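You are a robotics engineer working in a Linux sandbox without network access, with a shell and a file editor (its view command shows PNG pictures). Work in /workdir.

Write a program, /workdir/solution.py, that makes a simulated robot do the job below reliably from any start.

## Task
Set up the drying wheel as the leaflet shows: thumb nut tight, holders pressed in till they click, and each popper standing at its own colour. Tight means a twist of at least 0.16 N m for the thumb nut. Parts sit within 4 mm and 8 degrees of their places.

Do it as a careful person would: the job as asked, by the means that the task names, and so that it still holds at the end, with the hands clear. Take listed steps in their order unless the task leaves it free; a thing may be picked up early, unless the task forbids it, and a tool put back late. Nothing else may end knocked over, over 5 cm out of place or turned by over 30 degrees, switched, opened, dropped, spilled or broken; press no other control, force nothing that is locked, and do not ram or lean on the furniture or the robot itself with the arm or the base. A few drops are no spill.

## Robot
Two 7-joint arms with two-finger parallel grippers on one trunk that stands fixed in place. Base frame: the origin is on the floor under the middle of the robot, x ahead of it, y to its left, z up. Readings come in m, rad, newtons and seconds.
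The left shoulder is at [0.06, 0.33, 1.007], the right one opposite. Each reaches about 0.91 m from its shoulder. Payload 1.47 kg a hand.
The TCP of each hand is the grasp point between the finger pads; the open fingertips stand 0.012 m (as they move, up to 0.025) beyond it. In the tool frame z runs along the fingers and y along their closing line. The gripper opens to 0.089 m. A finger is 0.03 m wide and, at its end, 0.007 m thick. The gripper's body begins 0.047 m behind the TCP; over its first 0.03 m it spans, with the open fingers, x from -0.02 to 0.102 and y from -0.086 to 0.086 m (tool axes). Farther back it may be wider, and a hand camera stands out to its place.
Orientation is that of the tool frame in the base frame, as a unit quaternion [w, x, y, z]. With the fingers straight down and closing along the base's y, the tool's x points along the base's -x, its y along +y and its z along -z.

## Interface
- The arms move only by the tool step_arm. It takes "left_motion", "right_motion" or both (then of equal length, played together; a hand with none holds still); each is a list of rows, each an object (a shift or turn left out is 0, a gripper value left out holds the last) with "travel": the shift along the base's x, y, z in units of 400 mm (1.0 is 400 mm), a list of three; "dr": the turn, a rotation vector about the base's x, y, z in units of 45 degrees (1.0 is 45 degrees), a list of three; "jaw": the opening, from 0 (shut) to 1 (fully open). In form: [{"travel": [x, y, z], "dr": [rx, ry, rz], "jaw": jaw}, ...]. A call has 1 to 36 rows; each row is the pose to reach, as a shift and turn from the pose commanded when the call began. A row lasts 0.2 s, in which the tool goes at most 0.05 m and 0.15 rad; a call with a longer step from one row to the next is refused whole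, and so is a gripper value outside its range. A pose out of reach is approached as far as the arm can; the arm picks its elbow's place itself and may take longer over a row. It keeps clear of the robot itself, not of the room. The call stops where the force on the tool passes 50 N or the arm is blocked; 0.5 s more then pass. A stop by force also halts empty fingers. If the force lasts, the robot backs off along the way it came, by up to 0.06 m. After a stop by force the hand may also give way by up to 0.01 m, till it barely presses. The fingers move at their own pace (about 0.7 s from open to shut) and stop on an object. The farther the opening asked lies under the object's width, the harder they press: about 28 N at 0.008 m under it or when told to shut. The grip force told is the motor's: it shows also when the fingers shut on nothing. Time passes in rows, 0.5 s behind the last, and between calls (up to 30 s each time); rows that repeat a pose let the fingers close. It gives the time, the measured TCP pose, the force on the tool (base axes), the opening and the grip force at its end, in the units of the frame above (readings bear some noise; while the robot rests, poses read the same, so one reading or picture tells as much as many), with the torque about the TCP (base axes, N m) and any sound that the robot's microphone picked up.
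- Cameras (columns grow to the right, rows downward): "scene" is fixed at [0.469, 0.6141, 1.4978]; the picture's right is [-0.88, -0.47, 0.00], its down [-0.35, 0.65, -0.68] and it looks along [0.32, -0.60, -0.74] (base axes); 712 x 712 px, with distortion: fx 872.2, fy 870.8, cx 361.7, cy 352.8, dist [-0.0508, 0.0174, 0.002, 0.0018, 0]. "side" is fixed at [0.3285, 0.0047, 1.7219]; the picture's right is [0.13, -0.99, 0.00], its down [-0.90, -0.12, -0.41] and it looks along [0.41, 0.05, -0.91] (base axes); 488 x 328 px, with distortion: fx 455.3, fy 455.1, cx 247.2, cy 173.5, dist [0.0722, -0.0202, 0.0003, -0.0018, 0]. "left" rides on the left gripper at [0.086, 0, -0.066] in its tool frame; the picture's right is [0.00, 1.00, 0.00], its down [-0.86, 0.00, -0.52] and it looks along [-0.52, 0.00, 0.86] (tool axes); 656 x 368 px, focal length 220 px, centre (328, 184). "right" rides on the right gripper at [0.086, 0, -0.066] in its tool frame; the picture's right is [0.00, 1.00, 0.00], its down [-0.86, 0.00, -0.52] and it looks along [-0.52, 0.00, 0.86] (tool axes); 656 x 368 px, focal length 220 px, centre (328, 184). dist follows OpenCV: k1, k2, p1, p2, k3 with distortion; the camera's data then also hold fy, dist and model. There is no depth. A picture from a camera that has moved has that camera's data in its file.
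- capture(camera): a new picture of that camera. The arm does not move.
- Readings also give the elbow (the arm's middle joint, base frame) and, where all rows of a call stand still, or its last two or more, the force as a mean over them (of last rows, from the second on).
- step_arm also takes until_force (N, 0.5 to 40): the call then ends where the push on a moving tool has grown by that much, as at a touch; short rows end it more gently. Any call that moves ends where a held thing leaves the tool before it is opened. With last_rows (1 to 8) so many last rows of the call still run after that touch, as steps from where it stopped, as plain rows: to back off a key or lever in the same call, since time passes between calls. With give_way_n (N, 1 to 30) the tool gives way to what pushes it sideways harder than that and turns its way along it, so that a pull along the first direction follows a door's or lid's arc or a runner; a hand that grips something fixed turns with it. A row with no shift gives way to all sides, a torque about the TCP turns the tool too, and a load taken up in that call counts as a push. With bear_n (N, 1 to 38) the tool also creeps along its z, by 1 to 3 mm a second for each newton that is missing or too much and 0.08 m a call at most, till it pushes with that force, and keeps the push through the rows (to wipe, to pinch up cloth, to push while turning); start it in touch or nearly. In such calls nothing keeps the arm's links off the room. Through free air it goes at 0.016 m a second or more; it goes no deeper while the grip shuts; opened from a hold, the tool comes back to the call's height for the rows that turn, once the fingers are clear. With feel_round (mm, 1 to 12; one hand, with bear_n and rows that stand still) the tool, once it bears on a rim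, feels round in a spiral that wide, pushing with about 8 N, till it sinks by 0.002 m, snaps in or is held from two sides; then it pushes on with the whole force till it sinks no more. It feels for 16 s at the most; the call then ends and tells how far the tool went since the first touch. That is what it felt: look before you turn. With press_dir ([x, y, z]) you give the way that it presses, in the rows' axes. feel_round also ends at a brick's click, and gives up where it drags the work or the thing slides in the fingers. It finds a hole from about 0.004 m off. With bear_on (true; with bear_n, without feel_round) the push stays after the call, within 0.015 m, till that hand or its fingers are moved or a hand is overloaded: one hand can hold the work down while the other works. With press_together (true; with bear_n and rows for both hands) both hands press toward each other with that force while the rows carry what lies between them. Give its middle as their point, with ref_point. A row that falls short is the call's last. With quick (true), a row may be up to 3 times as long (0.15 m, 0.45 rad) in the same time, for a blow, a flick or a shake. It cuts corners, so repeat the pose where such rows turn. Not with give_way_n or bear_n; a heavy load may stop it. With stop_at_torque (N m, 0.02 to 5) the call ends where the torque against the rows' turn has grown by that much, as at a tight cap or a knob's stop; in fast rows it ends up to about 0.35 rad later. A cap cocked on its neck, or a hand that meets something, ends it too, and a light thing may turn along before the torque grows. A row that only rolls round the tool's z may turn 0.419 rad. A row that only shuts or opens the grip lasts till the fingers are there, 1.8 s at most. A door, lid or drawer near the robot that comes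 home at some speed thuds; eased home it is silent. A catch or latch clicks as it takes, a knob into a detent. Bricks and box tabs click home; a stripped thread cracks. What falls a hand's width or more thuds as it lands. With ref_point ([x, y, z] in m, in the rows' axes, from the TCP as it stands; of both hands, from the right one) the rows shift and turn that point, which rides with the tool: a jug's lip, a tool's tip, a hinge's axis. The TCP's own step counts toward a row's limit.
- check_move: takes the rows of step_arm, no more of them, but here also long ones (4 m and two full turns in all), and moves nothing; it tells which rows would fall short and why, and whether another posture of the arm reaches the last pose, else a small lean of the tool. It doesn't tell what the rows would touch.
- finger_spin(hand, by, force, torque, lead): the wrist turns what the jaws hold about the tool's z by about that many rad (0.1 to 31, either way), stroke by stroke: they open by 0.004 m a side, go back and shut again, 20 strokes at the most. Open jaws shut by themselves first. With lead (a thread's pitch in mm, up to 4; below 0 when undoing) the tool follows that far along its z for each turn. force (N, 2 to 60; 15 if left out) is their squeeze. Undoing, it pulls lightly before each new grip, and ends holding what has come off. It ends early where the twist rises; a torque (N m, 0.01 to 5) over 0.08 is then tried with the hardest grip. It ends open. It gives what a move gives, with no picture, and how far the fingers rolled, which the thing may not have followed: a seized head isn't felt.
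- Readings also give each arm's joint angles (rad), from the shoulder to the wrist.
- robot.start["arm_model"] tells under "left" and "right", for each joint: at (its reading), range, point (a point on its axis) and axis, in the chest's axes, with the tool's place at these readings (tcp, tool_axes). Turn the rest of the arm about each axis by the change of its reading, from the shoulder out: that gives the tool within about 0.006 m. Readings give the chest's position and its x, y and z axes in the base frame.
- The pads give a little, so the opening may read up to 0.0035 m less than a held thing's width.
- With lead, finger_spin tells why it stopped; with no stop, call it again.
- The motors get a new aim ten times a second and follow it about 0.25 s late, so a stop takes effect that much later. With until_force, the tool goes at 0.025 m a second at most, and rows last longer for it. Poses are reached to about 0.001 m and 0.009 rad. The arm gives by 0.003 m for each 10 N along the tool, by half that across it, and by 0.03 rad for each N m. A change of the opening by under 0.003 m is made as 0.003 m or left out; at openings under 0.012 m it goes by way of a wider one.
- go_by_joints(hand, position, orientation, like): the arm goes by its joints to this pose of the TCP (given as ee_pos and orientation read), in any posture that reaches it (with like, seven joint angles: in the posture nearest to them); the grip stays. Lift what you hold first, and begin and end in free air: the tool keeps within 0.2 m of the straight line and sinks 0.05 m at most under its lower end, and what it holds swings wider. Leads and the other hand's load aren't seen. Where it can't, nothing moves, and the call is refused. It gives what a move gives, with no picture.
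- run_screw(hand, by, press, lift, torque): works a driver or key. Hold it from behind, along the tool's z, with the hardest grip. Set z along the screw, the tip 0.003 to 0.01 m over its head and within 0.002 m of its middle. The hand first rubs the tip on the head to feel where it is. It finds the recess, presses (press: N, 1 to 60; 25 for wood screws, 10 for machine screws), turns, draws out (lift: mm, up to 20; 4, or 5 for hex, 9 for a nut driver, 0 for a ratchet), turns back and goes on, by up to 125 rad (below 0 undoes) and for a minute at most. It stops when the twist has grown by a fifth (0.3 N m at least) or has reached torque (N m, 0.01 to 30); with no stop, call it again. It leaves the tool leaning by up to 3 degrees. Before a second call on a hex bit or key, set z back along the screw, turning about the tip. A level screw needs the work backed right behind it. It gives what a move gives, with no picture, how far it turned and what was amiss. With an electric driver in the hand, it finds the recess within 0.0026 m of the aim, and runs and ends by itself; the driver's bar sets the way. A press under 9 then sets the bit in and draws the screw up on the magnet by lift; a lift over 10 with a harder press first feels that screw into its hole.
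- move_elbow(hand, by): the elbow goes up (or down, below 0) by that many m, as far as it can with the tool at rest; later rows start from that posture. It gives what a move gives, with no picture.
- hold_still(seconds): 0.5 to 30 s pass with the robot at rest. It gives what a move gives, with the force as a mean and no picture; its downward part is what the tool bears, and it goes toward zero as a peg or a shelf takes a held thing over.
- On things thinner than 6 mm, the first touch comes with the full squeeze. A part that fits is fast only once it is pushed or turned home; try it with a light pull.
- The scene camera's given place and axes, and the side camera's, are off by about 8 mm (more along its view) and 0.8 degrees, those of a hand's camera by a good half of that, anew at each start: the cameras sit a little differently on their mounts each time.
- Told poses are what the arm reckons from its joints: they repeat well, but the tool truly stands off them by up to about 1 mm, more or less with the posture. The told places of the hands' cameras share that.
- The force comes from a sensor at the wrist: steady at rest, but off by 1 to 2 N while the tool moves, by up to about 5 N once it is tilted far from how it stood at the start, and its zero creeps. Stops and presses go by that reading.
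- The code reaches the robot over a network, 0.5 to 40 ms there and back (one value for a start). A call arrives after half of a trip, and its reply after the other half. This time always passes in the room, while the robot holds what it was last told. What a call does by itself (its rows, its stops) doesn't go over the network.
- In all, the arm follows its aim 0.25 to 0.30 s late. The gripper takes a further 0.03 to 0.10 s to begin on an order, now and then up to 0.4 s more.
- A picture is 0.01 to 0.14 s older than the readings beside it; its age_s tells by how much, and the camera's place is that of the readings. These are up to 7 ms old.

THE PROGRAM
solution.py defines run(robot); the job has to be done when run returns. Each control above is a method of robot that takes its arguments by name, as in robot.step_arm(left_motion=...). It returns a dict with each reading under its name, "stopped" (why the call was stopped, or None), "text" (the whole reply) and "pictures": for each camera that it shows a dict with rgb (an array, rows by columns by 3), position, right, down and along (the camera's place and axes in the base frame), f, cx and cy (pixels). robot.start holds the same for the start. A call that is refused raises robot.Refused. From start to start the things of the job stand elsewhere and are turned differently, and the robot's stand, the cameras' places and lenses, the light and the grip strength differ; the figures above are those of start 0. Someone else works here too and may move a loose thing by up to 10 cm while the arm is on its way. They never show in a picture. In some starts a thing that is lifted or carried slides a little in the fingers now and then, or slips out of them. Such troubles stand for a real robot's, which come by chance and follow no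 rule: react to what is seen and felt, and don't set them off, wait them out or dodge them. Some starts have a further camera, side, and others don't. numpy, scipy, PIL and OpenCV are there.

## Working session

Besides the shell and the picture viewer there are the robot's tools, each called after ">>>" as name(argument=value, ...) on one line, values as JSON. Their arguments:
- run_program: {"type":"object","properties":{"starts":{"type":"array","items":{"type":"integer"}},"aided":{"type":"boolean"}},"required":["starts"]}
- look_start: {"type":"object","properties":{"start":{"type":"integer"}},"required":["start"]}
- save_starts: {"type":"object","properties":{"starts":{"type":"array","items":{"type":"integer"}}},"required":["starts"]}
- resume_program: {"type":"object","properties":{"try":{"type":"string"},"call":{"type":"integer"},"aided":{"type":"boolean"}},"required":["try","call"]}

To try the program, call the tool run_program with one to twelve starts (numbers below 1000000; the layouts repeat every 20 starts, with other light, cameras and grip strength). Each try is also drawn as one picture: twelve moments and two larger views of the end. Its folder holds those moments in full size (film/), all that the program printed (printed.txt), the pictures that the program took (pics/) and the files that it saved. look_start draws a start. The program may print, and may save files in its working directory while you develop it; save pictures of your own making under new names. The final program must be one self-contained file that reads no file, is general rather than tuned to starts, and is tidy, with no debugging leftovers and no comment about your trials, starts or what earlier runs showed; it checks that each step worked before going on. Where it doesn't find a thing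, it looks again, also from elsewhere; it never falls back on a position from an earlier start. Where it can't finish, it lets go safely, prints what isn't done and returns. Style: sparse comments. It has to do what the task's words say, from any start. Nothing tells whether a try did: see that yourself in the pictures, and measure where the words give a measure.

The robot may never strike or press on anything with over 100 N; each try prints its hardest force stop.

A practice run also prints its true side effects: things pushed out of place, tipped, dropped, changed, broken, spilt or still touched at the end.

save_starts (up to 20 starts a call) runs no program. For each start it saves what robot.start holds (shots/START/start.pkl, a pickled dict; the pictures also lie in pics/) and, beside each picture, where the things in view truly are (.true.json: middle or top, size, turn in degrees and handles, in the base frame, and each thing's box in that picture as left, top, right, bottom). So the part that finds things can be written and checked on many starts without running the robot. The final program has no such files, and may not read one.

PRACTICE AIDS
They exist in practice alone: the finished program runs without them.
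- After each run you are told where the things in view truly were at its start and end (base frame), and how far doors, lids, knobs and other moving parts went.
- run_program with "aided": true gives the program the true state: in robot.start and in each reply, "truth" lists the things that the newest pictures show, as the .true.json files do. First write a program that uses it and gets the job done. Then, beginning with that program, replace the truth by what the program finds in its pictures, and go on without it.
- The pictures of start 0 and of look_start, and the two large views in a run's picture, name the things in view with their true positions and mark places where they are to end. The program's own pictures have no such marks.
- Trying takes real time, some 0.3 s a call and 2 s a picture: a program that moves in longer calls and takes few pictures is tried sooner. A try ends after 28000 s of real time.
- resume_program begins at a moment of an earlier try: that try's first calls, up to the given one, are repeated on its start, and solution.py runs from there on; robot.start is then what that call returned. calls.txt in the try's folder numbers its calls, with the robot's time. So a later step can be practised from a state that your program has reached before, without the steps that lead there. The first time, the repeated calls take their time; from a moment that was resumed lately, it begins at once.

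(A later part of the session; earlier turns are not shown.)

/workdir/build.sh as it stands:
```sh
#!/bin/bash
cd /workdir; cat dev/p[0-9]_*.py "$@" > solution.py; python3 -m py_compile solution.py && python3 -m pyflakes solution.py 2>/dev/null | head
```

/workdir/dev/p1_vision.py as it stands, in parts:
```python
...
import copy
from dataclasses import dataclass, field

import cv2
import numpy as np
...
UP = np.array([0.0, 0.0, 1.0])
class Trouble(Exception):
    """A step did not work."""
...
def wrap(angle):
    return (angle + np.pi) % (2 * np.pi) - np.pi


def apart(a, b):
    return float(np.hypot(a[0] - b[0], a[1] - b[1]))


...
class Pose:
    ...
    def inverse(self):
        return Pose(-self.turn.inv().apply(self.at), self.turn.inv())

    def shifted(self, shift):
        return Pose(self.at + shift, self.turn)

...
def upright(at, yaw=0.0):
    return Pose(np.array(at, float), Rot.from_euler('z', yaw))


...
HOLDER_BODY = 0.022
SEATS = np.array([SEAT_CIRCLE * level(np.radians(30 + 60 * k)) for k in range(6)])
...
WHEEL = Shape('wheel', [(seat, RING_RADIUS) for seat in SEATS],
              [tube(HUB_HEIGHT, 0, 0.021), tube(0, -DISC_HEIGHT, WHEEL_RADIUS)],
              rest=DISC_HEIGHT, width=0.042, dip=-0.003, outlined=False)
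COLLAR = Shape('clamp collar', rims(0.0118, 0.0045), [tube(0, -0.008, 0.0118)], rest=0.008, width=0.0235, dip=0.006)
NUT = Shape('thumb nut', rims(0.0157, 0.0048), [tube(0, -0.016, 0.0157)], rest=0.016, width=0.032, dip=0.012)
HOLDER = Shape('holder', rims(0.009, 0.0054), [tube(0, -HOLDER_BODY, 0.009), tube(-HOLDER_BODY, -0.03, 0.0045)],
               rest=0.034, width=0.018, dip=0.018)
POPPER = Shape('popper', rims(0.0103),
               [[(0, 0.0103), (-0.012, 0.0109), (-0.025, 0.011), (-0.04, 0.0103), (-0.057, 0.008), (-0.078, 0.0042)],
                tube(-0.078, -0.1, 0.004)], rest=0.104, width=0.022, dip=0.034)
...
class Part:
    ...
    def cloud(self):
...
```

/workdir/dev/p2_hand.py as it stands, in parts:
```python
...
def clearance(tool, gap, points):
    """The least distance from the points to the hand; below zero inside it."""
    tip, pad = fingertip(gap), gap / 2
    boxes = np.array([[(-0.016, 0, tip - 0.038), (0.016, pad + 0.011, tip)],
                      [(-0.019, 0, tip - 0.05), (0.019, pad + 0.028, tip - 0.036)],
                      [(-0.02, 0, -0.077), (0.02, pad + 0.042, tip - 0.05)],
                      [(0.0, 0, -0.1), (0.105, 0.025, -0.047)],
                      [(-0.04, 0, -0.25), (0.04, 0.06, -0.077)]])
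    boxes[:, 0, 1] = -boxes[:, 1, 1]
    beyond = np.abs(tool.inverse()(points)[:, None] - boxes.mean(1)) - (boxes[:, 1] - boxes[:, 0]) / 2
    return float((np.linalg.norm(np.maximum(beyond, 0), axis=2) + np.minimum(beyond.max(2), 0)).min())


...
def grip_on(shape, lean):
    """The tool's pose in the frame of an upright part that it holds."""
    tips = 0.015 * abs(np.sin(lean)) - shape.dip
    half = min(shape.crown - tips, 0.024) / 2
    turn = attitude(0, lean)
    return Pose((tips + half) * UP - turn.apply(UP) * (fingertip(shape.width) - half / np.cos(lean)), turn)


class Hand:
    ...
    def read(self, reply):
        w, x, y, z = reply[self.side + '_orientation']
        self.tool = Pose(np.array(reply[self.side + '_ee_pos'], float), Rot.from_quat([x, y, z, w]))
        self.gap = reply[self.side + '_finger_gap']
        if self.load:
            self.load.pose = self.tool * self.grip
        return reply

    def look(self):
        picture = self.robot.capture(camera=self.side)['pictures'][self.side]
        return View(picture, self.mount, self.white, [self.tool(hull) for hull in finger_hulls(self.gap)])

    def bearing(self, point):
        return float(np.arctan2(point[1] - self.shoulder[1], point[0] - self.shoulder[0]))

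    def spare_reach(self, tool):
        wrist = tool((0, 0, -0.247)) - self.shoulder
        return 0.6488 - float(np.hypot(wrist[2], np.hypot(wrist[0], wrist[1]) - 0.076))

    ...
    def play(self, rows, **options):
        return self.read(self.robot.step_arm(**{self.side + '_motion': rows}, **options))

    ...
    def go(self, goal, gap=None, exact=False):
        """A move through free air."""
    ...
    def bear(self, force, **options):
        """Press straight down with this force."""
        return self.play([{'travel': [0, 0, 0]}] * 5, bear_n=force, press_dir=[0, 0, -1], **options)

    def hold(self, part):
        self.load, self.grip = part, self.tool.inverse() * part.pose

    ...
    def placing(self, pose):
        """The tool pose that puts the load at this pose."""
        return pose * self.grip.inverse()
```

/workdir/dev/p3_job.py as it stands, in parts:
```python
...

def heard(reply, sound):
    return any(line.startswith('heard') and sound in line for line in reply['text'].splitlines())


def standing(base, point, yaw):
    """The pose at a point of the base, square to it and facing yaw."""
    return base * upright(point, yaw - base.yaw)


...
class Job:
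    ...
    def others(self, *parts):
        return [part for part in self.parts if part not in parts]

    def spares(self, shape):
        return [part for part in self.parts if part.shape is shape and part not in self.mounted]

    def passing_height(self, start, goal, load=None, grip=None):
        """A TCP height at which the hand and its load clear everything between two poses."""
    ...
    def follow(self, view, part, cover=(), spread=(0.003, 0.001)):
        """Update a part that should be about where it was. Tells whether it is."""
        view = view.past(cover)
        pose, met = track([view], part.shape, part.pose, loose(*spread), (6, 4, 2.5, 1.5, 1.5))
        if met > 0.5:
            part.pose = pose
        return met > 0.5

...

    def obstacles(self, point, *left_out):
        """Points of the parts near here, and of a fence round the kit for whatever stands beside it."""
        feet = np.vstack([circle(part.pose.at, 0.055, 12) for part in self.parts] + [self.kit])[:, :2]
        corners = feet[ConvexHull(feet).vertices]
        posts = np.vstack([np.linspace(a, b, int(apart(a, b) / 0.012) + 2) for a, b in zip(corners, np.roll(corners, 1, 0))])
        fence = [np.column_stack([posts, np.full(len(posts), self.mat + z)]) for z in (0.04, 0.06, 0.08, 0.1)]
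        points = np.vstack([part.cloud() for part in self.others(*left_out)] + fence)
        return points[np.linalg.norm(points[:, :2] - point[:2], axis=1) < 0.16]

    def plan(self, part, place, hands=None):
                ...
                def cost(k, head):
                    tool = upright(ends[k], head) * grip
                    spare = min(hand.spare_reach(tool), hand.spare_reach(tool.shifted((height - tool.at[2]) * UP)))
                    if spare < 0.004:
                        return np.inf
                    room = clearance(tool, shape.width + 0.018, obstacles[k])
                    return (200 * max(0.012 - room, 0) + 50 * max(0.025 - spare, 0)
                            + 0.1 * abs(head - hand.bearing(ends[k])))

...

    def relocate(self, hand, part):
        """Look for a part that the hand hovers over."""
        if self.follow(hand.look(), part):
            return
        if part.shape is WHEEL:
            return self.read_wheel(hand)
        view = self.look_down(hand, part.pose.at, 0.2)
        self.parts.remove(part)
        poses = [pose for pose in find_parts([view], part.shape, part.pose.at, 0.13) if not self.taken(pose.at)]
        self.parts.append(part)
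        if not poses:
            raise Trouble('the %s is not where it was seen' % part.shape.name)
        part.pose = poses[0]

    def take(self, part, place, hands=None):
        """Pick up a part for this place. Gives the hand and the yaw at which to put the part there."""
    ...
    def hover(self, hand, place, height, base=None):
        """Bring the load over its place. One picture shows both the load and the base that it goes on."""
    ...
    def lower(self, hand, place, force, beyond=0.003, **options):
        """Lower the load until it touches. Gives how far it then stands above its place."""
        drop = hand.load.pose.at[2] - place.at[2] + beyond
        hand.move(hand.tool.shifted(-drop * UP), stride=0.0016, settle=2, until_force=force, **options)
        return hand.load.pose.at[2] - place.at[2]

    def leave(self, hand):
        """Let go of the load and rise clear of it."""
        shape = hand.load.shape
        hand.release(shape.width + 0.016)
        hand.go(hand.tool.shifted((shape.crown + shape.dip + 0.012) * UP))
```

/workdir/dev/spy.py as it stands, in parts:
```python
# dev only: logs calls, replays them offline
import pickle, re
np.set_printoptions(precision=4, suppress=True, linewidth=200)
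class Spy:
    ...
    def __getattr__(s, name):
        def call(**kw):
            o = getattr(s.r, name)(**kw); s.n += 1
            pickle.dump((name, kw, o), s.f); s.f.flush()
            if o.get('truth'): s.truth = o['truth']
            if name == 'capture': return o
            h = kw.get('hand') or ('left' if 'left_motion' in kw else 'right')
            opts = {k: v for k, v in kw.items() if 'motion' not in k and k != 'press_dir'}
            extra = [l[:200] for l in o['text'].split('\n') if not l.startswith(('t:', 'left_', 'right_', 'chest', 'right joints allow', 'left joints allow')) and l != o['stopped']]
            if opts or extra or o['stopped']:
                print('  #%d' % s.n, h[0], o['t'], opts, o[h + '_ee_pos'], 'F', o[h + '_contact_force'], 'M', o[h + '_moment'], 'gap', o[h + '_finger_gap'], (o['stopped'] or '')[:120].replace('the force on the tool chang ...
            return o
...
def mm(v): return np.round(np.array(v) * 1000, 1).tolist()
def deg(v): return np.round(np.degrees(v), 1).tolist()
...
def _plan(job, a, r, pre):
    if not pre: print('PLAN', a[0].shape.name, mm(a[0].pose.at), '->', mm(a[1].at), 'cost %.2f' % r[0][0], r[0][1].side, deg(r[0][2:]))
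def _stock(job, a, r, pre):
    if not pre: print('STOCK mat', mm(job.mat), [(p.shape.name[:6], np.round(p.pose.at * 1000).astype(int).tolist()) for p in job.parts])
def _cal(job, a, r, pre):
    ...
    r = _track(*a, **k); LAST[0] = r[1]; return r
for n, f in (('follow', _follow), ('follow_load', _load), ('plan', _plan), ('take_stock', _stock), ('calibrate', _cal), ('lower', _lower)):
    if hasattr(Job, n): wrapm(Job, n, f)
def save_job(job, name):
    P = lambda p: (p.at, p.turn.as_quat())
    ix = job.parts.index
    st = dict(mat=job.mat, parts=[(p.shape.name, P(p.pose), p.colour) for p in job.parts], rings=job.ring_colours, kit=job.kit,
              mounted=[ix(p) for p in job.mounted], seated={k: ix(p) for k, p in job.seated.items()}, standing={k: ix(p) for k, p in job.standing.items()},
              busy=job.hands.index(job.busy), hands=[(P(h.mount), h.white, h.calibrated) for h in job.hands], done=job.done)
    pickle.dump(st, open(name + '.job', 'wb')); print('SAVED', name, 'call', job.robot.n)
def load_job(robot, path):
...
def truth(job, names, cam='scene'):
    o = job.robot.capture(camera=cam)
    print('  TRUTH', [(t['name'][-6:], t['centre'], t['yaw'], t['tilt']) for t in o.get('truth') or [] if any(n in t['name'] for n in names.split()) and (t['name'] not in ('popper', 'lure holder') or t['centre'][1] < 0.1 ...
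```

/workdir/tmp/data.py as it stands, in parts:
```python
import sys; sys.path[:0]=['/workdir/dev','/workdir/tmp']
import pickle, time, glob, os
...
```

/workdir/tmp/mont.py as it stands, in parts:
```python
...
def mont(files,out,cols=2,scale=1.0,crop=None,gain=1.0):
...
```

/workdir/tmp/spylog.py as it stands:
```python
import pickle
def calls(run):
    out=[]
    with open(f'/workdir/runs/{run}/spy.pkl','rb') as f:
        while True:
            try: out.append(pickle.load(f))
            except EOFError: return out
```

```bash
cd /workdir; python3 - <<'E'
s=open('dev/p3_job.py').read()
a=s.index("    def obstacles("); b=s.index("    def relocate(")
s=s[:a]+'''    def fence(self):
        """Points round the kit that stand for whatever is beside it."""
        corners = self.kit[ConvexHull(self.kit).vertices]
        posts = np.vstack([np.linspace(a, b, int(apart(a, b) / 0.012) + 2)
                           for a, b in zip(corners, np.roll(corners, 1, 0))])
        return np.vstack([np.column_stack([posts, np.full(len(posts), self.mat + z)]) for z in (0.06, 0.08, 0.1)])

    def crowding(self, part, point):
        """A function that rates how near a hand comes to other things while it has the part at this point."""
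        shape, clouds = part.shape, []
        for points in (np.vstack([other.cloud() for other in self.others(part)]), self.fence()):
            off = np.linalg.norm(points[:, :2] - point[:2], axis=1)
            clouds.append(points[(off > shape.width / 2) & (off < 0.16) & (points[:, 2] > point[2] - shape.dip)])

        def rate(tool):
            kit, fence = (clearance(tool, shape.width + OPENING, points) for points in clouds)
            return 200 * max(0.012 - kit, 0) + 60 * max(0.008 - fence, 0)
        return rate

    def plan(self, part, place, hands=None):
        """The cost, hand, lean and heads at both ends of the best way to take a part to its place."""
        shape, best = part.shape, (np.inf,)
        ends = (part.pose.at, place.at)
        crowding = [self.crowding(part, end) for end in ends]
        heads = np.radians(np.arange(-120, 121, 10))
        for hand, lean in product(hands or self.hands, np.radians(np.arange(0, 33, 4))):
            grip = grip_on(shape, lean)
            bite_lost = 0.015 * np.sin(lean) / (shape.crown + shape.dip)
            tools = [upright(end, hand.bearing(end)) * grip for end in ends]
            if bite_lost > 0.5 or min(hand.spare_reach(tool) for tool in tools) < 0:
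                continue
            height = self.passing_height(*tools, part, grip.inverse())

            def cost(k, head):
                tool, swing = upright(ends[k], head) * grip, abs(head - hand.bearing(ends[k]))
                spare = min(hand.spare_reach(tool), hand.spare_reach(tool.shifted((height - tool.at[2]) * UP)))
                if spare < 0.004 or swing > 2.3:
                    return np.inf
                return crowding[k](tool) + 50 * max(0.025 - spare, 0) + 0.1 * swing

            first = hand.bearing(ends[0]) + heads
            second = first + wrap(place.yaw - part.pose.yaw) if shape is WHEEL else hand.bearing(ends[1]) + heads
            picks, puts = (np.array([cost(k, head) for head in row]) for k, row in enumerate((first, second)))
            i, j = [(picks + puts).argmin()] * 2 if shape is WHEEL else (picks.argmin(), puts.argmin())
            total = picks[i] + puts[j] + lean + 3 * bite_lost + 0.3 * (hand is not self.busy)
            if total < best[0]:
                best = (total, hand, lean, first[i], second[j])
        if not np.isfinite(best[0]):
            raise Trouble('the %s is out of reach' % shape.name)
        return best

'''+s[b:]
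s=s.replace("shape.width + 0.018","shape.width + OPENING").replace("shape.width + 0.016","shape.width + OPENING")
s=s.replace("\n\ndef heard(","OPENING = 0.018  # how much wider than a part the fingers open\n\n\ndef heard(",1)
open('dev/p3_job.py','w').write(s)
s=open('dev/p1_vision.py').read()
s=s.replace("from dataclasses import dataclass, field\n","from dataclasses import dataclass, field\nfrom itertools import product\n")
open('dev/p1_vision.py','w').write(s)
s=open('dev/p2_hand.py').read()
s=s.replace("np.minimum(beyond.max(2), 0)).min())","np.minimum(beyond.max(2), 0)).min(initial=1))")
open('dev/p2_hand.py','w').write(s)
s=open('dev/exp1.py').read()
s=s.replace("for p in job.parts])","for p in job.parts])[:, :2]")
open('dev/exp1.py','w').write(s)
E
cat > tmp/t5.py <<'E'
import sys; sys.path.insert(0,'/workdir/tmp')
from data import *
from spylog import calls
exec(open('/workdir/dev/spy.py').read().replace("for n, f in (('follow'","for n, f in () and (('follow'"))
class R: start=calls('008_start0')[0][2]
job=load_job(R,'runs/008_start0/a.job'); job.kit=job.kit[:,:2]
def show(p,place,hands=None):
    t=time.time(); c,h,l,a,b=job.plan(p,place,hands); g=grip_on(p.shape,l); tl=upright(p.pose.at,a)*g; t2=upright(place.at,b)*g
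    f=job.fence(); o=np.vstack([x.cloud() for x in job.others(p)]); o=o[o[:,2]>p.pose.at[2]-p.shape.dip]
    print(p.shape.name,mm(p.pose.at[:2]),mm(place.at[:2]),'%.2f'%c,h.side,deg([l,a,b]),'fence',mm(clearance(tl,p.shape.width+OPENING,f)),'kit',mm(clearance(tl,p.shape.width+OPENING,o)),'spare',mm([h.spare_reach(tl),h.spare_reach(t2)]),'%.2fs'%(time.time()-t))
place=job.motor.pose.shifted(0.008*UP); show(job.wheel,place); job.wheel.pose=place
c,=job.spares(COLLAR); show(c,place.shifted(0.024*UP)); c.pose=place.shifted(0.024*UP)
n,=job.spares(NUT); show(n,place.shifted(0.049*UP)); show(n,place.shifted(0.049*UP),job.hands[1:]); n.pose=place.shifted(0.04*UP)
job.busy=job.hands[1]
seats=sorted(range(6),key=lambda k:-apart(place(SEATS[k]),job.busy.shoulder))
for h in job.spares(HOLDER):
    for k in seats[::5]: show(h,upright(place(SEATS[k]+0.022*UP)))
for h in job.spares(POPPER):
    for k in seats[::5]: show(h,upright(place(SEATS[k]+0.105*UP)))
E
python3 tmp/t5.py
```

```text
wheel [756.5, -155.7] [677.0, 24.1] 1.68 right [12.0, -26.0, 34.4] fence -3.2 kit 56.0 spare [47.8, 62.8] 0.06s
clamp collar [596.5, -110.1] [677.0, 24.1] 0.96 left [4.0, 0.6, -26.4] fence 10.2 kit 13.4 spare [44.9, 46.4] 0.06s
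thumb nut [595.8, -184.8] [677.0, 24.1] 1.76 right [4.0, 55.2, 29.8] fence -7.7 kit 38.9 spare [183.4, 20.5] 0.09s
thumb nut [595.8, -184.8] [677.0, 24.1] 2.73 left [12.0, -43.9, -26.4] fence -14.2 kit 64.7 spare [37.0, 79.6] 0.04s
holder [656.3, 159.4] [733.2, -8.5] 1.02 left [16.0, -46.0, -26.7] fence 38.0 kit 13.5 spare [166.0, 38.9] 0.11s
holder [656.3, 159.4] [620.7, 56.6] 0.07 left [0.0, -56.0, -26.0] fence 56.0 kit 14.9 spare [103.7, 94.1] 0.15s
holder [656.6, 214.5] [733.2, -8.5] 1.02 left [16.0, -31.0, -26.7] fence 26.9 kit 11.9 spare [184.6, 38.9] 0.09s
holder [656.6, 214.5] [620.7, 56.6] 0.12 left [0.0, -81.0, -26.0] fence 62.0 kit 13.8 spare [116.3, 94.1] 0.12s
holder [586.1, 160.0] [733.2, -8.5] 1.00 left [16.0, 2.1, -26.7] fence 9.4 kit 17.1 spare [239.1, 38.9] 0.11s
holder [586.1, 160.0] [620.7, 56.6] 0.00 left [0.0, -17.9, -26.0] fence 16.5 kit 14.6 spare [170.9, 94.1] 0.16s
holder [586.6, 214.9] [733.2, -8.5] 0.99 left [16.0, -2.3, -26.7] fence 9.0 kit 17.1 spare [256.7, 38.9] 0.11s
holder [586.6, 214.9] [620.7, 56.6] 0.00 left [0.0, -12.3, -26.0] fence 18.6 kit 16.0 spare [184.8, 94.1] 0.14s
holder [586.9, 270.6] [733.2, -8.5] 1.69 left [16.0, 113.6, -26.7] fence -0.6 kit 18.6 spare [154.0, 38.9] 0.09s
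holder [586.9, 270.6] [620.7, 56.6] 0.43 left [0.0, -46.4, -26.0] fence 2.0 kit 17.3 spare [193.6, 94.1] 0.12s
holder [657.0, 270.0] [733.2, -8.5] 1.06 left [16.0, 44.2, -26.7] fence 8.5 kit 13.7 spare [168.2, 38.9] 0.08s
holder [657.0, 270.0] [620.7, 56.6] 0.10 left [0.0, -65.8, -26.0] fence 11.8 kit 12.8 spare [123.9, 94.1] 0.11s
popper [741.6, 159.3] [733.2, -8.5] 0.85 left [16.0, -64.1, -26.7] fence 71.8 kit 13.4 spare [60.7, 25.1] 0.07s
popper [741.6, 159.3] [620.7, 56.6] 0.42 left [8.0, -54.1, -26.0] fence 68.4 kit 11.8 spare [43.7, 114.7] 0.10s
popper [742.3, 214.4] [733.2, -8.5] 0.91 left [20.0, -69.6, -26.7] fence 60.0 kit 13.7 spare [68.1, 42.9] 0.05s
popper [742.3, 214.4] [620.7, 56.6] 0.49 left [8.0, -59.6, -26.0] fence 59.8 kit 14.7 spare [49.7, 114.7] 0.09s
popper [812.2, 268.6] [733.2, -8.5] 1.42 left [24.0, -14.7, -26.7] fence 3.1 kit 11.2 spare [69.7, 60.5] 0.05s
popper [812.2, 268.6] [620.7, 56.6] 1.42 left [24.0, -14.7, -26.0] fence 3.1 kit 11.2 spare [69.7, 185.7] 0.06s
popper [811.6, 213.7] [733.2, -8.5] 2.15 left [24.0, 1.2, -26.7] fence 35.7 kit 6.1 spare [63.9, 60.5] 0.05s
popper [811.6, 213.7] [620.7, 56.6] 2.15 left [24.0, 1.2, -26.0] fence 35.7 kit 6.1 spare [63.9, 185.7] 0.05s
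popper [742.1, 268.9] [733.2, -8.5] 0.91 left [20.0, -65.1, -26.7] fence 11.7 kit 19.6 spare [75.1, 42.9] 0.05s
popper [742.1, 268.9] [620.7, 56.6] 0.39 left [8.0, -45.1, -26.0] fence 9.0 kit 12.1 spare [61.3, 114.7] 0.09s
popper [812.3, 158.8] [733.2, -8.5] 1.18 left [24.0, 17.2, -26.7] fence 23.2 kit 11.2 spare [38.8, 60.5] 0.05s
popper [812.3, 158.8] [620.7, 56.6] 1.33 left [28.0, 17.2, -26.0] fence 23.1 kit 11.1 spare [52.7, 203.2] 0.06s
```

```bash
cd /workdir; ./build.sh dev/spy.py dev/exp1.py
```

```text
(no output)
```

>>> run_program(starts=[0], aided=true)

```text
start 0: the program ran to its end; ended at 322 s after 128 calls; force stops 0; side effects: none; picture: runs/009_start0/film.png
truly, at the start (base frame, m): turner motor middle [0.676, 0.025, 0.801], turned -90.0 degrees; drying wheel middle [0.756, -0.155, 0.761], turned -150.0 degrees; clamp collar middle [0.596, -0.11, 0.753], turned -90.0 degrees; popper middle [0.741, 0.215, 0.806], turned 60.0 degrees; popper middle [0.811, 0.27, 0.806], turned 85.0 degrees; popper middle [0.741, 0.16, 0.806], turned 110.0 degrees; popper middle [0.811, 0.16, 0.806], turned 60.0 degrees; popper middle [0.811, 0.215, 0.806], turned 85.0 degrees; popper middle [0.741, 0.27, 0.806], turned 110.0 degrees; thumb nut middle [0.596, -0.185, 0.757], turned -90.0 degrees; lure holder middle [0.656, 0.27, 0.768], turned -90.0 degrees; lure holder middle [0.656, 0.215, 0.768], turned -90.0 degrees; lure holder middle [0.656, 0.16, 0.768], turned -90.0 degrees; lure holder middle [0.586, 0.27, 0.768], turned -90.0 degrees; lure holder middle [0.586, 0.215, 0.768], turned -90.0 degrees; lure holder middle [0.586, 0.16, 0.768], turned -90.0 degrees
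truly, at the end (base frame, m): turner motor middle [0.676, 0.025, 0.801], turned -90.0 degrees; drying wheel middle [0.677, 0.025, 0.823], turned -90.0 degrees; clamp collar middle [0.676, 0.025, 0.839], turned 42.0 degrees; popper middle [0.741, 0.215, 0.806], turned 60.0 degrees; popper middle [0.811, 0.27, 0.806], turned 85.0 degrees; popper middle [0.741, 0.16, 0.806], turned 110.0 degrees; popper middle [0.811, 0.16, 0.806], turned 60.0 degrees; popper middle [0.811, 0.215, 0.806], turned 85.0 degrees; popper middle [0.741, 0.27, 0.806], turned 110.0 degrees; thumb nut middle [0.676, 0.025, 0.851], turned -65.0 degrees; lure holder middle [0.656, 0.27, 0.768], turned -90.0 degrees; lure holder middle [0.656, 0.215, 0.768], turned -90.0 degrees; lure holder middle [0.656, 0.16, 0.768], turned -90.0 degrees; lure holder middle [0.586, 0.27, 0.768], turned -90.0 degrees; lure holder middle [0.586, 0.215, 0.768], turned -90.0 degrees; lure holder middle [0.586, 0.16, 0.768], turned -90.0 degrees
77.9, 24.7, 844.0] d [0.6, -0.1, 0.3] yaw -26.4 tilt 0.6
  TRUTH [(' motor', [0.676, 0.025, 0.801], -90.0, 0), (' wheel', [0.677, 0.025, 0.823], -90.0, 0), ('collar', [0.676, 0.025, 0.839], 42.0, 0)]
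SAVED b call 95
PLAN thumb nut [595.4, -185.5, 764.9] -> [677.1, 24.6, 868.1] cost 2.44 left [12.0, -43.9, -26.3]
  #99 follow thumb nut True met 0.66 [596.1, -185.1, 764.4] d [0.7, 0.4, -0.5] yaw 0.0 tilt 0.0
  #102 l 148.7 {'until_force': 6} [0.5931, -0.1825, 0.7787] F [-0.2, -0.3, 0.0] M [0.05, -0.02, 0.02] gap 0.0496  
  #103 follow thumb nut True met 0.65 [596.8, -185.9, 765.2] d [0.7, -0.8, 0.8] yaw 0.0 tilt 0.0
  #109 load thumb nut met 0.59 d(tool) [-1.4, -0.1, 0.8] rot [0.0, 0.5, 0.0] gap 0.032
  #109 follow wheel True met 1.00 [677.0, 24.7, 819.3] d [-0.2, 0.0, 0.2] yaw 180.0 tilt 0.3
  #112 l 160.1 {'until_force': 4} [0.674, 0.026, 0.8808] F [-0.6, -0.5, -0.2] M [0.06, -0.09, 0.02] gap 0.032 stopped in row 7 (left hand): TOUCH; the commanded pose now lies on the  
  lower -> -2.0
  TRUTH [(' motor', [0.676, 0.025, 0.801], -90.0, 0), (' wheel', [0.677, 0.025, 0.823], -90.0, 0), ('collar', [0.676, 0.025, 0.839], 42.0, 0), ('mb nut', [0.676, 0.025, 0.859], -72.0, 0)]
  #116 follow thumb nut True met 0.71 [676.0, 24.8, 865.1] d [-1.4, 0.4, -0.9] yaw -26.5 tilt 0.4
  TRUTH [(' motor', [0.676, 0.025, 0.801], -90.0, 0), (' wheel', [0.677, 0.025, 0.823], -90.0, 0), ('collar', [0.676, 0.025, 0.839], 42.0, 0), ('mb nut', [0.676, 0.025, 0.859], -72.0, 0)]
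  #122 l 232.7 {'hand': 'left', 'by': 31, 'force': 15, 'torque': 0.25, 'lead': 1.25} [0.6764, 0.0249, 0.875] F [0.3, -0.4, -0.2] M [0.06, 0.04, 0.01] gap 0.0479  ['fingers rolled: 18.5', 'strokes: 7']
  #123 l 295.1 {'hand': 'left', 'by': 31, 'force': 15, 'torque': 0.25, 'lead': 1.25} [0.6764, 0.025, 0.8719] F [0.0, -0.2, 0.0] M [0.02, -0.01, 0.01] gap 0.0479  ['fingers rolled: 15.882', 'strokes: 6']
  #124 l 320.1 {'hand': 'left', 'by': 31, 'force': 15, 'torque': 0.25, 'lead': 1.25} [0.6764, 0.0252, 0.8719] F [0.1, -0.5, -0.2] M [0.07, 0.01, 0.02] gap 0.0476 the twist at the wrist rose to the torque asked for ['fingers rolled: 2.304', 'strokes: 3', 'stopped: the twist at the wrist rose to the torque asked for']
  #126 follow thumb nut True met 0.59 [676.7, 25.1, 857.5] d [0.7, 0.3, -7.6] yaw -26.5 tilt 0.4
  TRUTH [(' motor', [0.676, 0.025, 0.801], -90.0, 0), (' wheel', [0.677, 0.025, 0.823], -90.0, 0), ('collar', [0.676, 0.025, 0.839], 42.0, 0), ('mb nut', [0.676, 0.025, 0.851], -65.0, 0)]
SAVED c call 128
```

```bash
cd /workdir; cat > dev/exp2.py <<'E'
def run(robot):
    robot.start = {**pickle.load(open('/workdir/shots/0/start.pkl', 'rb')), **robot.hold_still(seconds=0.5)}
    job = load_job(Spy(robot), '/workdir/runs/009_start0/c.job')
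    hand = job.busy
    seats = sorted(range(6), key=lambda k: -apart(job.wheel.pose(SEATS[k]), hand.shoulder))
    for k, (rad, tan) in zip(seats, ((0, 0), (0, 0), (1, 0), (0, 1), (-1.5, 0), (0, 1.5))):
        print('=== seat', k, rad, tan)
        u = SEATS[k] / 0.065; off = (rad * u + tan * np.cross(UP, u)) / 1000
        place = lambda yaw=0: standing(job.wheel.pose, SEATS[k] + HOLDER_BODY * UP + off, yaw)
        holder = min(job.spares(HOLDER), key=lambda p: job.plan(p, place(), [hand])[0])
        hand, yaw = job.take(holder, place(), [hand])
        job.hover(hand, lambda: place(yaw), 0.008 + 0.005, job.wheel)
        r = job.lower(hand, place(yaw), 3)
        for f in (8, 14, 20, 26, 32):
            o = hand.bear(f); print('   above', mm(hand.load.pose.at - place().at))
            if heard(o, 'snap'): break
        else:
            hand.go(hand.placing(place(yaw).shifted(0.010 * UP)))
            o = hand.bear(30, feel_round=3); print('   above', mm(hand.load.pose.at - place().at))
        job.leave(hand); job.mounted += [holder]; job.seated[k] = holder
        v = hand.look()
        job.follow(v, job.wheel, [p for p in job.mounted if p.top > job.wheel.pose.at[2] + 0.02 and p is not job.motor], (0.003, 0.001, 0.01, 0.05))
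        off = 0; holder.pose = place(yaw); job.follow(v, holder, (), (0.002, 0.003))
        truth(job, 'wheel motor holder')
    save_job(job, 'd')
E
sed -i 's/print(.  TRUTH., \[(t\[.name.\]\[-6:\], t\[.centre.\], t\[.yaw.\], t\[.tilt.\])/print("  TRUTH", [(t["name"][-3:], *np.round(np.array(t["centre"]) * 1000).astype(int).tolist(), int(t["yaw"]), t["tilt"])/' dev/spy.py; sed -i "s/print('PLAN'/(VERBOSE or None) and print('PLAN'/" dev/spy.py; echo "VERBOSE = True" >> dev/spy.py
python3 - <<'E'
s=open('/workdir/dev/spy.py').read()
s=s.replace("    if not pre: (VERBOSE or None) and print('PLAN', a[0].shape.name, mm(a[0].pose.at), '->', mm(a[1].at), 'cost %.2f' % r[0][0], r[0][1].side, deg(r[0][2:]))",
"    if not pre and sys._getframe(2).f_code.co_name == 'take': print('PLAN', a[0].shape.name, mm(a[0].pose.at), '->', mm(a[1].at), 'cost %.2f' % r[0][0], r[0][1].side, deg(r[0][2:]))").replace("import pickle, re","import pickle, re, sys")
s=s.replace("(o['stopped'] or '')[:120].replace('the force on the tool changed by as much as was asked', 'TOUCH')","re.sub(r'stopped in row (\\d+).*as much as was asked.*', r'TOUCH \\1', o['stopped'] or '')[:200]")
open('/workdir/dev/spy.py','w').write(s)
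E
./build.sh dev/spy.py dev/exp2.py
```

```text
(no output)
```

>>> resume_program(try="009_start0", call=128, aided=true)

```text
start 0: the program crashed; ended at 354 s after 22 calls; force stops 0; side effects: dw holder1 is still touched; picture: runs/010_start0/film.png
truly, at the start (base frame, m): turner motor middle [0.676, 0.025, 0.801], turned -90.0 degrees; drying wheel middle [0.756, -0.155, 0.761], turned -150.0 degrees; clamp collar middle [0.596, -0.11, 0.753], turned -90.0 degrees; popper middle [0.741, 0.215, 0.806], turned 60.0 degrees; popper middle [0.811, 0.27, 0.806], turned 85.0 degrees; popper middle [0.741, 0.16, 0.806], turned 110.0 degrees; popper middle [0.811, 0.16, 0.806], turned 60.0 degrees; popper middle [0.811, 0.215, 0.806], turned 85.0 degrees; popper middle [0.741, 0.27, 0.806], turned 110.0 degrees; thumb nut middle [0.596, -0.185, 0.757], turned -90.0 degrees; lure holder middle [0.656, 0.27, 0.768], turned -90.0 degrees; lure holder middle [0.656, 0.215, 0.768], turned -90.0 degrees; lure holder middle [0.656, 0.16, 0.768], turned -90.0 degrees; lure holder middle [0.586, 0.27, 0.768], turned -90.0 degrees; lure holder middle [0.586, 0.215, 0.768], turned -90.0 degrees; lure holder middle [0.586, 0.16, 0.768], turned -90.0 degrees
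truly, at the end (base frame, m): turner motor middle [0.677, 0.025, 0.801], turned -90.0 degrees; drying wheel middle [0.677, 0.024, 0.823], turned -90.0 degrees; clamp collar middle [0.677, 0.024, 0.839], turned 43.0 degrees; popper middle [0.741, 0.215, 0.806], turned 60.0 degrees; popper middle [0.811, 0.27, 0.806], turned 85.0 degrees; popper middle [0.741, 0.16, 0.806], turned 110.0 degrees; popper middle [0.811, 0.16, 0.806], turned 60.0 degrees; popper middle [0.811, 0.215, 0.806], turned 85.0 degrees; popper middle [0.741, 0.27, 0.806], turned 110.0 degrees; thumb nut middle [0.677, 0.025, 0.851], turned -65.0 degrees; lure holder middle [0.656, 0.27, 0.768], turned -90.0 degrees; lure holder middle [0.736, -0.01, 0.829], turned -94.0 degrees; lure holder middle [0.656, 0.16, 0.768], turned -90.0 degrees; lure holder middle [0.586, 0.27, 0.768], turned -90.0 degrees; lure holder middle [0.586, 0.215, 0.768], turned -90.0 degrees; lure holder middle [0.586, 0.16, 0.768], turned -90.0 degrees
=== seat 2 0 0
PLAN holder [657.0, 214.2, 782.9] -> [733.3, -7.7, 841.4] cost 0.97 left [16.0, -11.0, -26.6]
  #3 follow holder True met 0.70 [655.9, 214.7, 782.5] d [-1.0, 0.5, -0.4] yaw 0.0 tilt 0.0
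  #5 l 333.2 {'until_force': 6} [0.6512, 0.2158, 0.7934] F [-0.6, -0.5, -0.2] M [0.08, -0.1, 0.03] gap 0.0355  
  #6 follow holder True met 0.70 [655.8, 214.8, 782.1] d [-0.2, 0.1, -0.4] yaw 0.0 tilt 0.0
  #12 load holder met 0.68 d(tool) [-0.8, -0.1, 0.4] rot [-0.0, 1.4, 0.0] gap 0.0168
  #12 follow wheel True met 1.00 [676.7, 24.2, 819.3] d [-0.2, -0.5, -0.1] yaw -179.9 tilt 0.3
  #15 l 344.6 {'until_force': 3} [0.7298, -0.0067, 0.8598] F [-1.0, -0.3, 0.1] M [0.09, -0.04, 0.04] gap 0.0168 TOUCH 7 
  lower -> 6.1
  #16 l 346.2 {'bear_n': 8} [0.73, -0.0065, 0.8574] F [-5.8, 1.6, 7.3] M [0.15, 0.1, 0.05] gap 0.0168  
   above [0.2, 0.0, 3.7]
  #17 l 347.8 {'bear_n': 14} [0.7298, -0.0065, 0.8567] F [-7.4, 3.2, 13.0] M [0.19, 0.15, 0.04] gap 0.0168  
   above [0.0, 0.0, 3.0]
  #18 l 349.4 {'bear_n': 20} [0.732, -0.0077, 0.8542] F [-6.5, 2.2, 17.5] M [0.19, 0.1, 0.05] gap 0.0168  
   above [2.4, -1.2, 0.5]
  #19 l 351.0 {'bear_n': 26} [0.7328, -0.0083, 0.8534] F [-10.4, 4.1, 24.7] M [0.26, 0.15, 0.06] gap 0.0168  
   above [3.2, -1.8, -0.3]
  #20 l 352.6 {'bear_n': 32} [0.7333, -0.0085, 0.853] F [-12.0, 5.2, 30.7] M [0.3, 0.19, 0.06] gap 0.0168  
   above [3.8, -2.1, -0.6]
Traceback (most recent call last):
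  File "solution.py", line 1009, in run
    hand.go(hand.placing(place(yaw).shifted(0.010 * UP)))
    ~~~~~~~^^^^^^^^^^^^^^^^^^^^^^^^^^^^^^^^^^^^^^^^^^^^^^
  File "solution.py", line 544, in go
    raise Trouble('the %s hand fell short of its goal' % self.side)
<run_path>.Trouble: the left hand fell short of its goal
```

```bash
cd /workdir; ls runs/010_start0 runs/010_start0/film; python3 - <<'E'
import sys; sys.path.insert(0,'/workdir/tmp')
from spylog import *; from mont import *
C=calls('010_start0')
for i in range(12,len(C)):
    if C[i][0]!='capture': o=C[i][2]; print(i,len(C[i][1]['left_motion']),o['left_ee_pos'],o['left_orientation'],o['left_contact_force'],o['left_moment'],o['left_joint angles'],o['stopped'] and o['stopped'][:60])
ims=[C[i][2]['pictures']['left']['rgb'][...,::-1].copy() for i in (6,12)]
mont(ims,'tmp/a.png',2)
E
```

```text
runs/010_start0:
calls.txt
film
film.png
pics
printed.txt
solution.py
spy.pkl

runs/010_start0/film:
00_0s.png
01_22s.png
02_37s.png
03_57s.png
04_69s.png
05_89s.png
06_102s.png
07_124s.png
08_139s.png
09_164s.png
10_295s.png
11_354s.png
13 3 [0.7292, -0.0075, 0.8666] [0.03, 0.965, -0.228, 0.123] [-0.4, -0.5, -0.5] [0.08, -0.09, 0.04] [0.417, 0.939, 0.094, 1.005, -0.091, 0.949, 0.042] None
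14 2 [0.7303, -0.0073, 0.8663] [0.03, 0.965, -0.228, 0.123] [-0.4, -0.4, -0.5] [0.06, -0.08, 0.04] [0.415, 0.941, 0.094, 1.0, -0.091, 0.951, 0.04] None
15 12 [0.7298, -0.0067, 0.8598] [0.03, 0.965, -0.228, 0.122] [-1.0, -0.3, 0.1] [0.09, -0.04, 0.04] [0.415, 0.946, 0.093, 1.011, -0.091, 0.935, 0.04] stopped in row 7 (left hand): the force on the tool changed 
16 5 [0.73, -0.0065, 0.8574] [0.03, 0.965, -0.228, 0.123] [-5.8, 1.6, 7.3] [0.15, 0.1, 0.05] [0.414, 0.949, 0.094, 1.012, -0.091, 0.93, 0.038] None
17 5 [0.7298, -0.0065, 0.8567] [0.03, 0.965, -0.228, 0.124] [-7.4, 3.2, 13.0] [0.19, 0.15, 0.04] [0.414, 0.946, 0.093, 1.021, -0.091, 0.922, 0.04] None
18 5 [0.732, -0.0077, 0.8542] [0.032, 0.964, -0.228, 0.129] [-6.5, 2.2, 17.5] [0.19, 0.1, 0.05] [0.414, 0.951, 0.093, 1.023, -0.093, 0.904, 0.04] None
19 5 [0.7328, -0.0083, 0.8534] [0.031, 0.964, -0.228, 0.131] [-10.4, 4.1, 24.7] [0.26, 0.15, 0.06] [0.415, 0.953, 0.093, 1.025, -0.093, 0.897, 0.042] None
20 5 [0.7333, -0.0085, 0.853] [0.032, 0.964, -0.228, 0.135] [-12.0, 5.2, 30.7] [0.3, 0.19, 0.06] [0.415, 0.951, 0.091, 1.033, -0.094, 0.885, 0.044] None
21 2 [0.7336, -0.0084, 0.8532] [0.031, 0.965, -0.228, 0.127] [5.0, -4.0, 16.4] [-0.05, -0.35, 0.04] [0.415, 0.965, 0.093, 1.0, -0.091, 0.918, 0.04] None
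```

View /workdir/tmp/a.png

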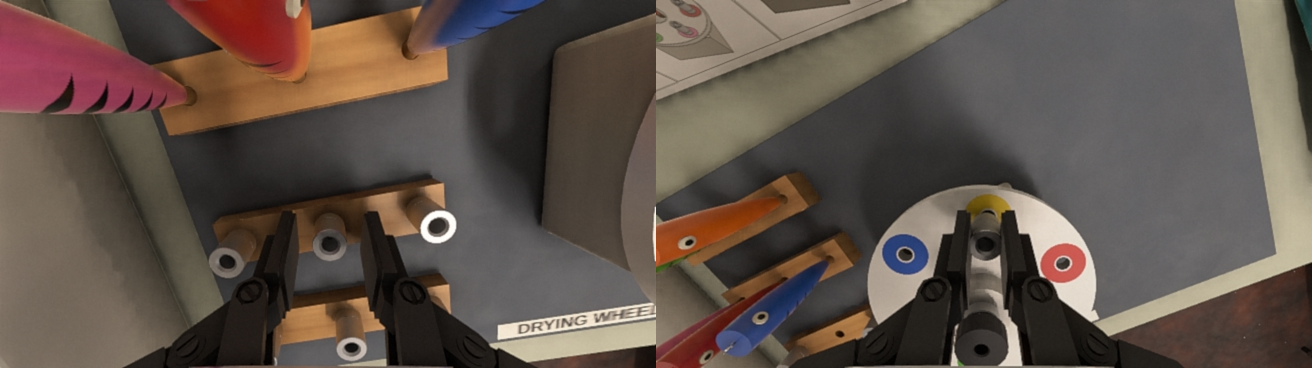

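```bash
cd /workdir; python3 - <<'E'
s=open('dev/p2_hand.py').read()
s=s.replace("""        self.gap = reply[self.side + '_finger_gap']
""","""        self.gap = reply[self.side + '_finger_gap']
        self.force = np.array(reply[self.side + '_contact_force'], float)
""")
s=s.replace("""    def hold(self, part):""","""    def nudge(self, shift, **options):
        \"\"\"Shift the commanded pose, which a push holds apart from the measured one, and come to rest.\"\"\"
        count = int(np.linalg.norm(shift) / 0.004) + 1
        shares = np.minimum(np.arange(1, count + 3) / count, 1)
        return self.play([{'travel': (share * shift / 0.4).tolist()} for share in shares], **options)

    def hold(self, part):""")
open('dev/p2_hand.py','w').write(s)
E
cat > dev/exp2.py <<'E'
def own(hand, tare, place):
    for i in range(14):
        F = hand.force - tare
        u = hand.tool.axis * [1, 1, 0]
        shift = np.array([F[0], F[1], 0]) * 0.00025 - 0.0022 * (UP + 0.7 * u)
        o = hand.nudge(shift); print('   own', mm(hand.load.pose.at - place.at), (hand.force - tare).round(1), heard(o, 'snap'))
        if heard(o, 'snap') or F[2] > 32: break
def unload(hand, tare):
    for i in range(6):
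        F = hand.force - tare
        if np.linalg.norm(F) < 2: break
        u = hand.tool.axis * [1, 1, 0]
        hand.nudge(np.array([F[0], F[1], 0]) * 0.00025 + 0.0006 * F[2] * (UP + 0.7 * u)); print('   unload', (hand.force - tare).round(1))
def run(robot):
    robot.start = {**pickle.load(open('/workdir/shots/0/start.pkl', 'rb')), **robot.hold_still(seconds=0.5)}
    job = load_job(Spy(robot), '/workdir/runs/009_start0/c.job')
    hand = job.busy
    seats = sorted(range(6), key=lambda k: -apart(job.wheel.pose(SEATS[k]), hand.shoulder))
    for k, (rad, tan, how) in zip(seats, ((0, 0, 'own'), (0, 0, 'give'), (0, 0, 'own'), (0, 0, 'give'), (1, 0, 'own'), (1, 0, 'give'))):
        print('=== seat', k, rad, tan, how)
        u = SEATS[k] / 0.065; off = (rad * u + tan * np.cross(UP, u)) / 1000
        place = lambda yaw=0: standing(job.wheel.pose, SEATS[k] + HOLDER_BODY * UP + off, yaw)
        holder = min(job.spares(HOLDER), key=lambda p: job.plan(p, place(), [hand])[0])
        hand, yaw = job.take(holder, place(), [hand])
        job.hover(hand, lambda: place(yaw), 0.008 + 0.005, job.wheel)
        tare = hand.force
        r = job.lower(hand, place(yaw), 3)
        if how == 'own': own(hand, tare, place())
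        else:
            for f in (8, 14, 20, 26, 32):
                o = hand.bear(f, give_way_n=1.5); print('   above', mm(hand.load.pose.at - place().at))
                if heard(o, 'snap'): break
        unload(hand, tare)
        job.leave(hand); job.mounted += [holder]; job.seated[k] = holder
        v = hand.look()
        job.follow(v, job.wheel, [p for p in job.mounted if p.top > job.wheel.pose.at[2] + 0.02 and p is not job.motor], (0.003, 0.001, 0.01, 0.05))
        off = 0; holder.pose = place(yaw); job.follow(v, holder, (), (0.002, 0.003))
        truth(job, 'wheel motor holder')
    save_job(job, 'd')
E
./build.sh dev/spy.py dev/exp2.py
```

```text
(no output)
```

>>> resume_program(try="009_start0", call=128, aided=true)

```text
start 0: the program ran to its end; ended at 562 s after 199 calls; force stops 0; side effects: none; picture: runs/011_start0/film.png
truly, at the start (base frame, m): turner motor middle [0.676, 0.025, 0.801], turned -90.0 degrees; drying wheel middle [0.756, -0.155, 0.761], turned -150.0 degrees; clamp collar middle [0.596, -0.11, 0.753], turned -90.0 degrees; popper middle [0.741, 0.215, 0.806], turned 60.0 degrees; popper middle [0.811, 0.27, 0.806], turned 85.0 degrees; popper middle [0.741, 0.16, 0.806], turned 110.0 degrees; popper middle [0.811, 0.16, 0.806], turned 60.0 degrees; popper middle [0.811, 0.215, 0.806], turned 85.0 degrees; popper middle [0.741, 0.27, 0.806], turned 110.0 degrees; thumb nut middle [0.596, -0.185, 0.757], turned -90.0 degrees; lure holder middle [0.656, 0.27, 0.768], turned -90.0 degrees; lure holder middle [0.656, 0.215, 0.768], turned -90.0 degrees; lure holder middle [0.656, 0.16, 0.768], turned -90.0 degrees; lure holder middle [0.586, 0.27, 0.768], turned -90.0 degrees; lure holder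 middle [0.586, 0.215, 0.768], turned -90.0 degrees; lure holder middle [0.586, 0.16, 0.768], turned -90.0 degrees
truly, at the end (base frame, m): turner motor middle [0.676, 0.025, 0.801], turned -90.0 degrees; drying wheel middle [0.676, 0.026, 0.823], turned -88.0 degrees; popper middle [0.741, 0.215, 0.806], turned 60.0 degrees; popper middle [0.811, 0.27, 0.806], turned 85.0 degrees; popper middle [0.741, 0.16, 0.806], turned 110.0 degrees; popper middle [0.811, 0.16, 0.806], turned 60.0 degrees; popper middle [0.811, 0.215, 0.806], turned 85.0 degrees; popper middle [0.741, 0.27, 0.806], turned 110.0 degrees; thumb nut middle [0.676, 0.025, 0.851], turned -65.0 degrees; lure holder middle [0.62, -0.009, 0.826], turned -35.0 degrees; lure holder middle [0.734, -0.005, 0.831], turned -98.0 degrees; lure holder middle [0.675, 0.089, 0.83], turned -85.0 degrees; lure holder middle [0.618, 0.056, 0.826], turned -69.0 degrees; lure holder middle [0.731, 0.06, 0.826], turned -70.0 degrees; lure holder middle [0.678, -0.039, 0.826], turned -130.0 degrees; drying wheel kit board middle [0.696, 0.025, 0.753], turned -90.0 degrees
[ 0.2  0.3 14.1] True
   unload [ 1.9 -1.4  5.1]
   unload [ 2.3 -0.4  2.4]
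   unload [0.  0.6 0.2]
  #167 follow wheel True met 0.98 [676.3, 24.6, 819.3] d [0.2, -0.9, 0.1] yaw -178.4 tilt 0.1
  #167 follow holder True met 0.79 [619.8, -9.1, 839.9] d [-1.2, 0.3, -1.4] yaw -11.2 tilt 0.1
  TRUTH [('tor', 676, 25, 801, -90, 0), ('eel', 676, 25, 823, -89, 0), ('der', 620, -9, 826, -35, 0), ('der', 734, -7, 830, -98, 4), ('der', 676, 88, 830, -86, 9), ('der', 731, 59, 826, -71, 0), ('der', 678, -40, 826, -131, 1)]
=== seat 5 1 0 give
PLAN holder [587.2, 269.6, 782.7] -> [618.2, 56.1, 841.2] cost 0.44 left [0.0, -46.5, -26.1]
  #172 follow holder True met 0.79 [586.3, 269.8, 782.9] d [-0.9, 0.2, 0.2] yaw 0.0 tilt 0.0
  #175 l 535.2 {'until_force': 6} [0.5859, 0.2703, 0.7905] F [0.0, -0.4, -0.2] M [0.06, 0.0, 0.03] gap 0.0355  
  #176 follow holder True met 0.82 [585.7, 270.5, 782.3] d [-0.5, 0.7, -0.6] yaw 0.0 tilt 0.0
  #182 load holder met 0.75 d(tool) [0.1, -0.1, -0.3] rot [-0.0, 0.9, 0.0] gap 0.018
  #182 follow wheel True met 1.00 [676.5, 24.6, 819.6] d [0.2, -0.0, 0.3] yaw -178.4 tilt 0.1
  #185 l 546.8 {'until_force': 3} [0.6189, 0.0555, 0.8552] F [0.4, -0.5, 0.6] M [0.03, -0.02, 0.03] gap 0.018 TOUCH 8 
  lower -> 5.6
  #186 l 548.4 {'bear_n': 8, 'give_way_n': 1.5} [0.6192, 0.0553, 0.8537] F [-0.2, 0.3, 6.2] M [0.04, -0.01, 0.01] gap 0.018  
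   above [0.6, -0.6, 4.1]
  #187 l 550.0 {'bear_n': 14, 'give_way_n': 1.5} [0.6191, 0.0554, 0.8522] F [-1.1, 0.8, 12.4] M [0.08, 0.03, 0.02] gap 0.018  
   above [0.5, -0.5, 2.6]
  #188 l 551.6 {'bear_n': 20, 'give_way_n': 1.5} [0.6191, 0.0555, 0.8506] F [-1.4, 0.7, 18.1] M [0.08, 0.02, 0.01] gap 0.018  
   above [0.6, -0.4, 1.0]
  #189 l 553.2 {'bear_n': 26, 'give_way_n': 1.5} [0.6186, 0.0557, 0.8457] F [-3.6, 1.6, 23.9] M [0.03, 0.03, 0.0] gap 0.018  ['heard: snap']
   above [0.1, -0.3, -3.9]
   unload [ 9.9 -5.   3.2]
   unload [ 5.3 -2.7  3.1]
   unload [ 2.7 -0.9  2.7]
   unload [ 2.5 -1.3  1. ]
   unload [ 0.8 -0.4  0.9]
  #197 follow wheel True met 0.88 [675.9, 25.6, 819.2] d [-0.6, 1.0, -0.5] yaw -177.7 tilt 0.2
  #197 follow holder True met 0.80 [617.5, 56.4, 840.1] d [-0.9, 0.5, -1.0] yaw -26.1 tilt 0.2
  TRUTH [('tor', 676, 25, 801, -90, 0), ('eel', 676, 26, 823, -88, 0), ('der', 620, -9, 826, -35, 0), ('der', 734, -5, 831, -98, 4), ('der', 675, 89, 830, -85, 9), ('der', 618, 56, 826, -69, 0), ('der', 731, 60, 826, -70, 0), ('der', 678, -39, 826, -130, 1), ('ard', 696, 25, 753, -90, 0)]
SAVED d call 198
```

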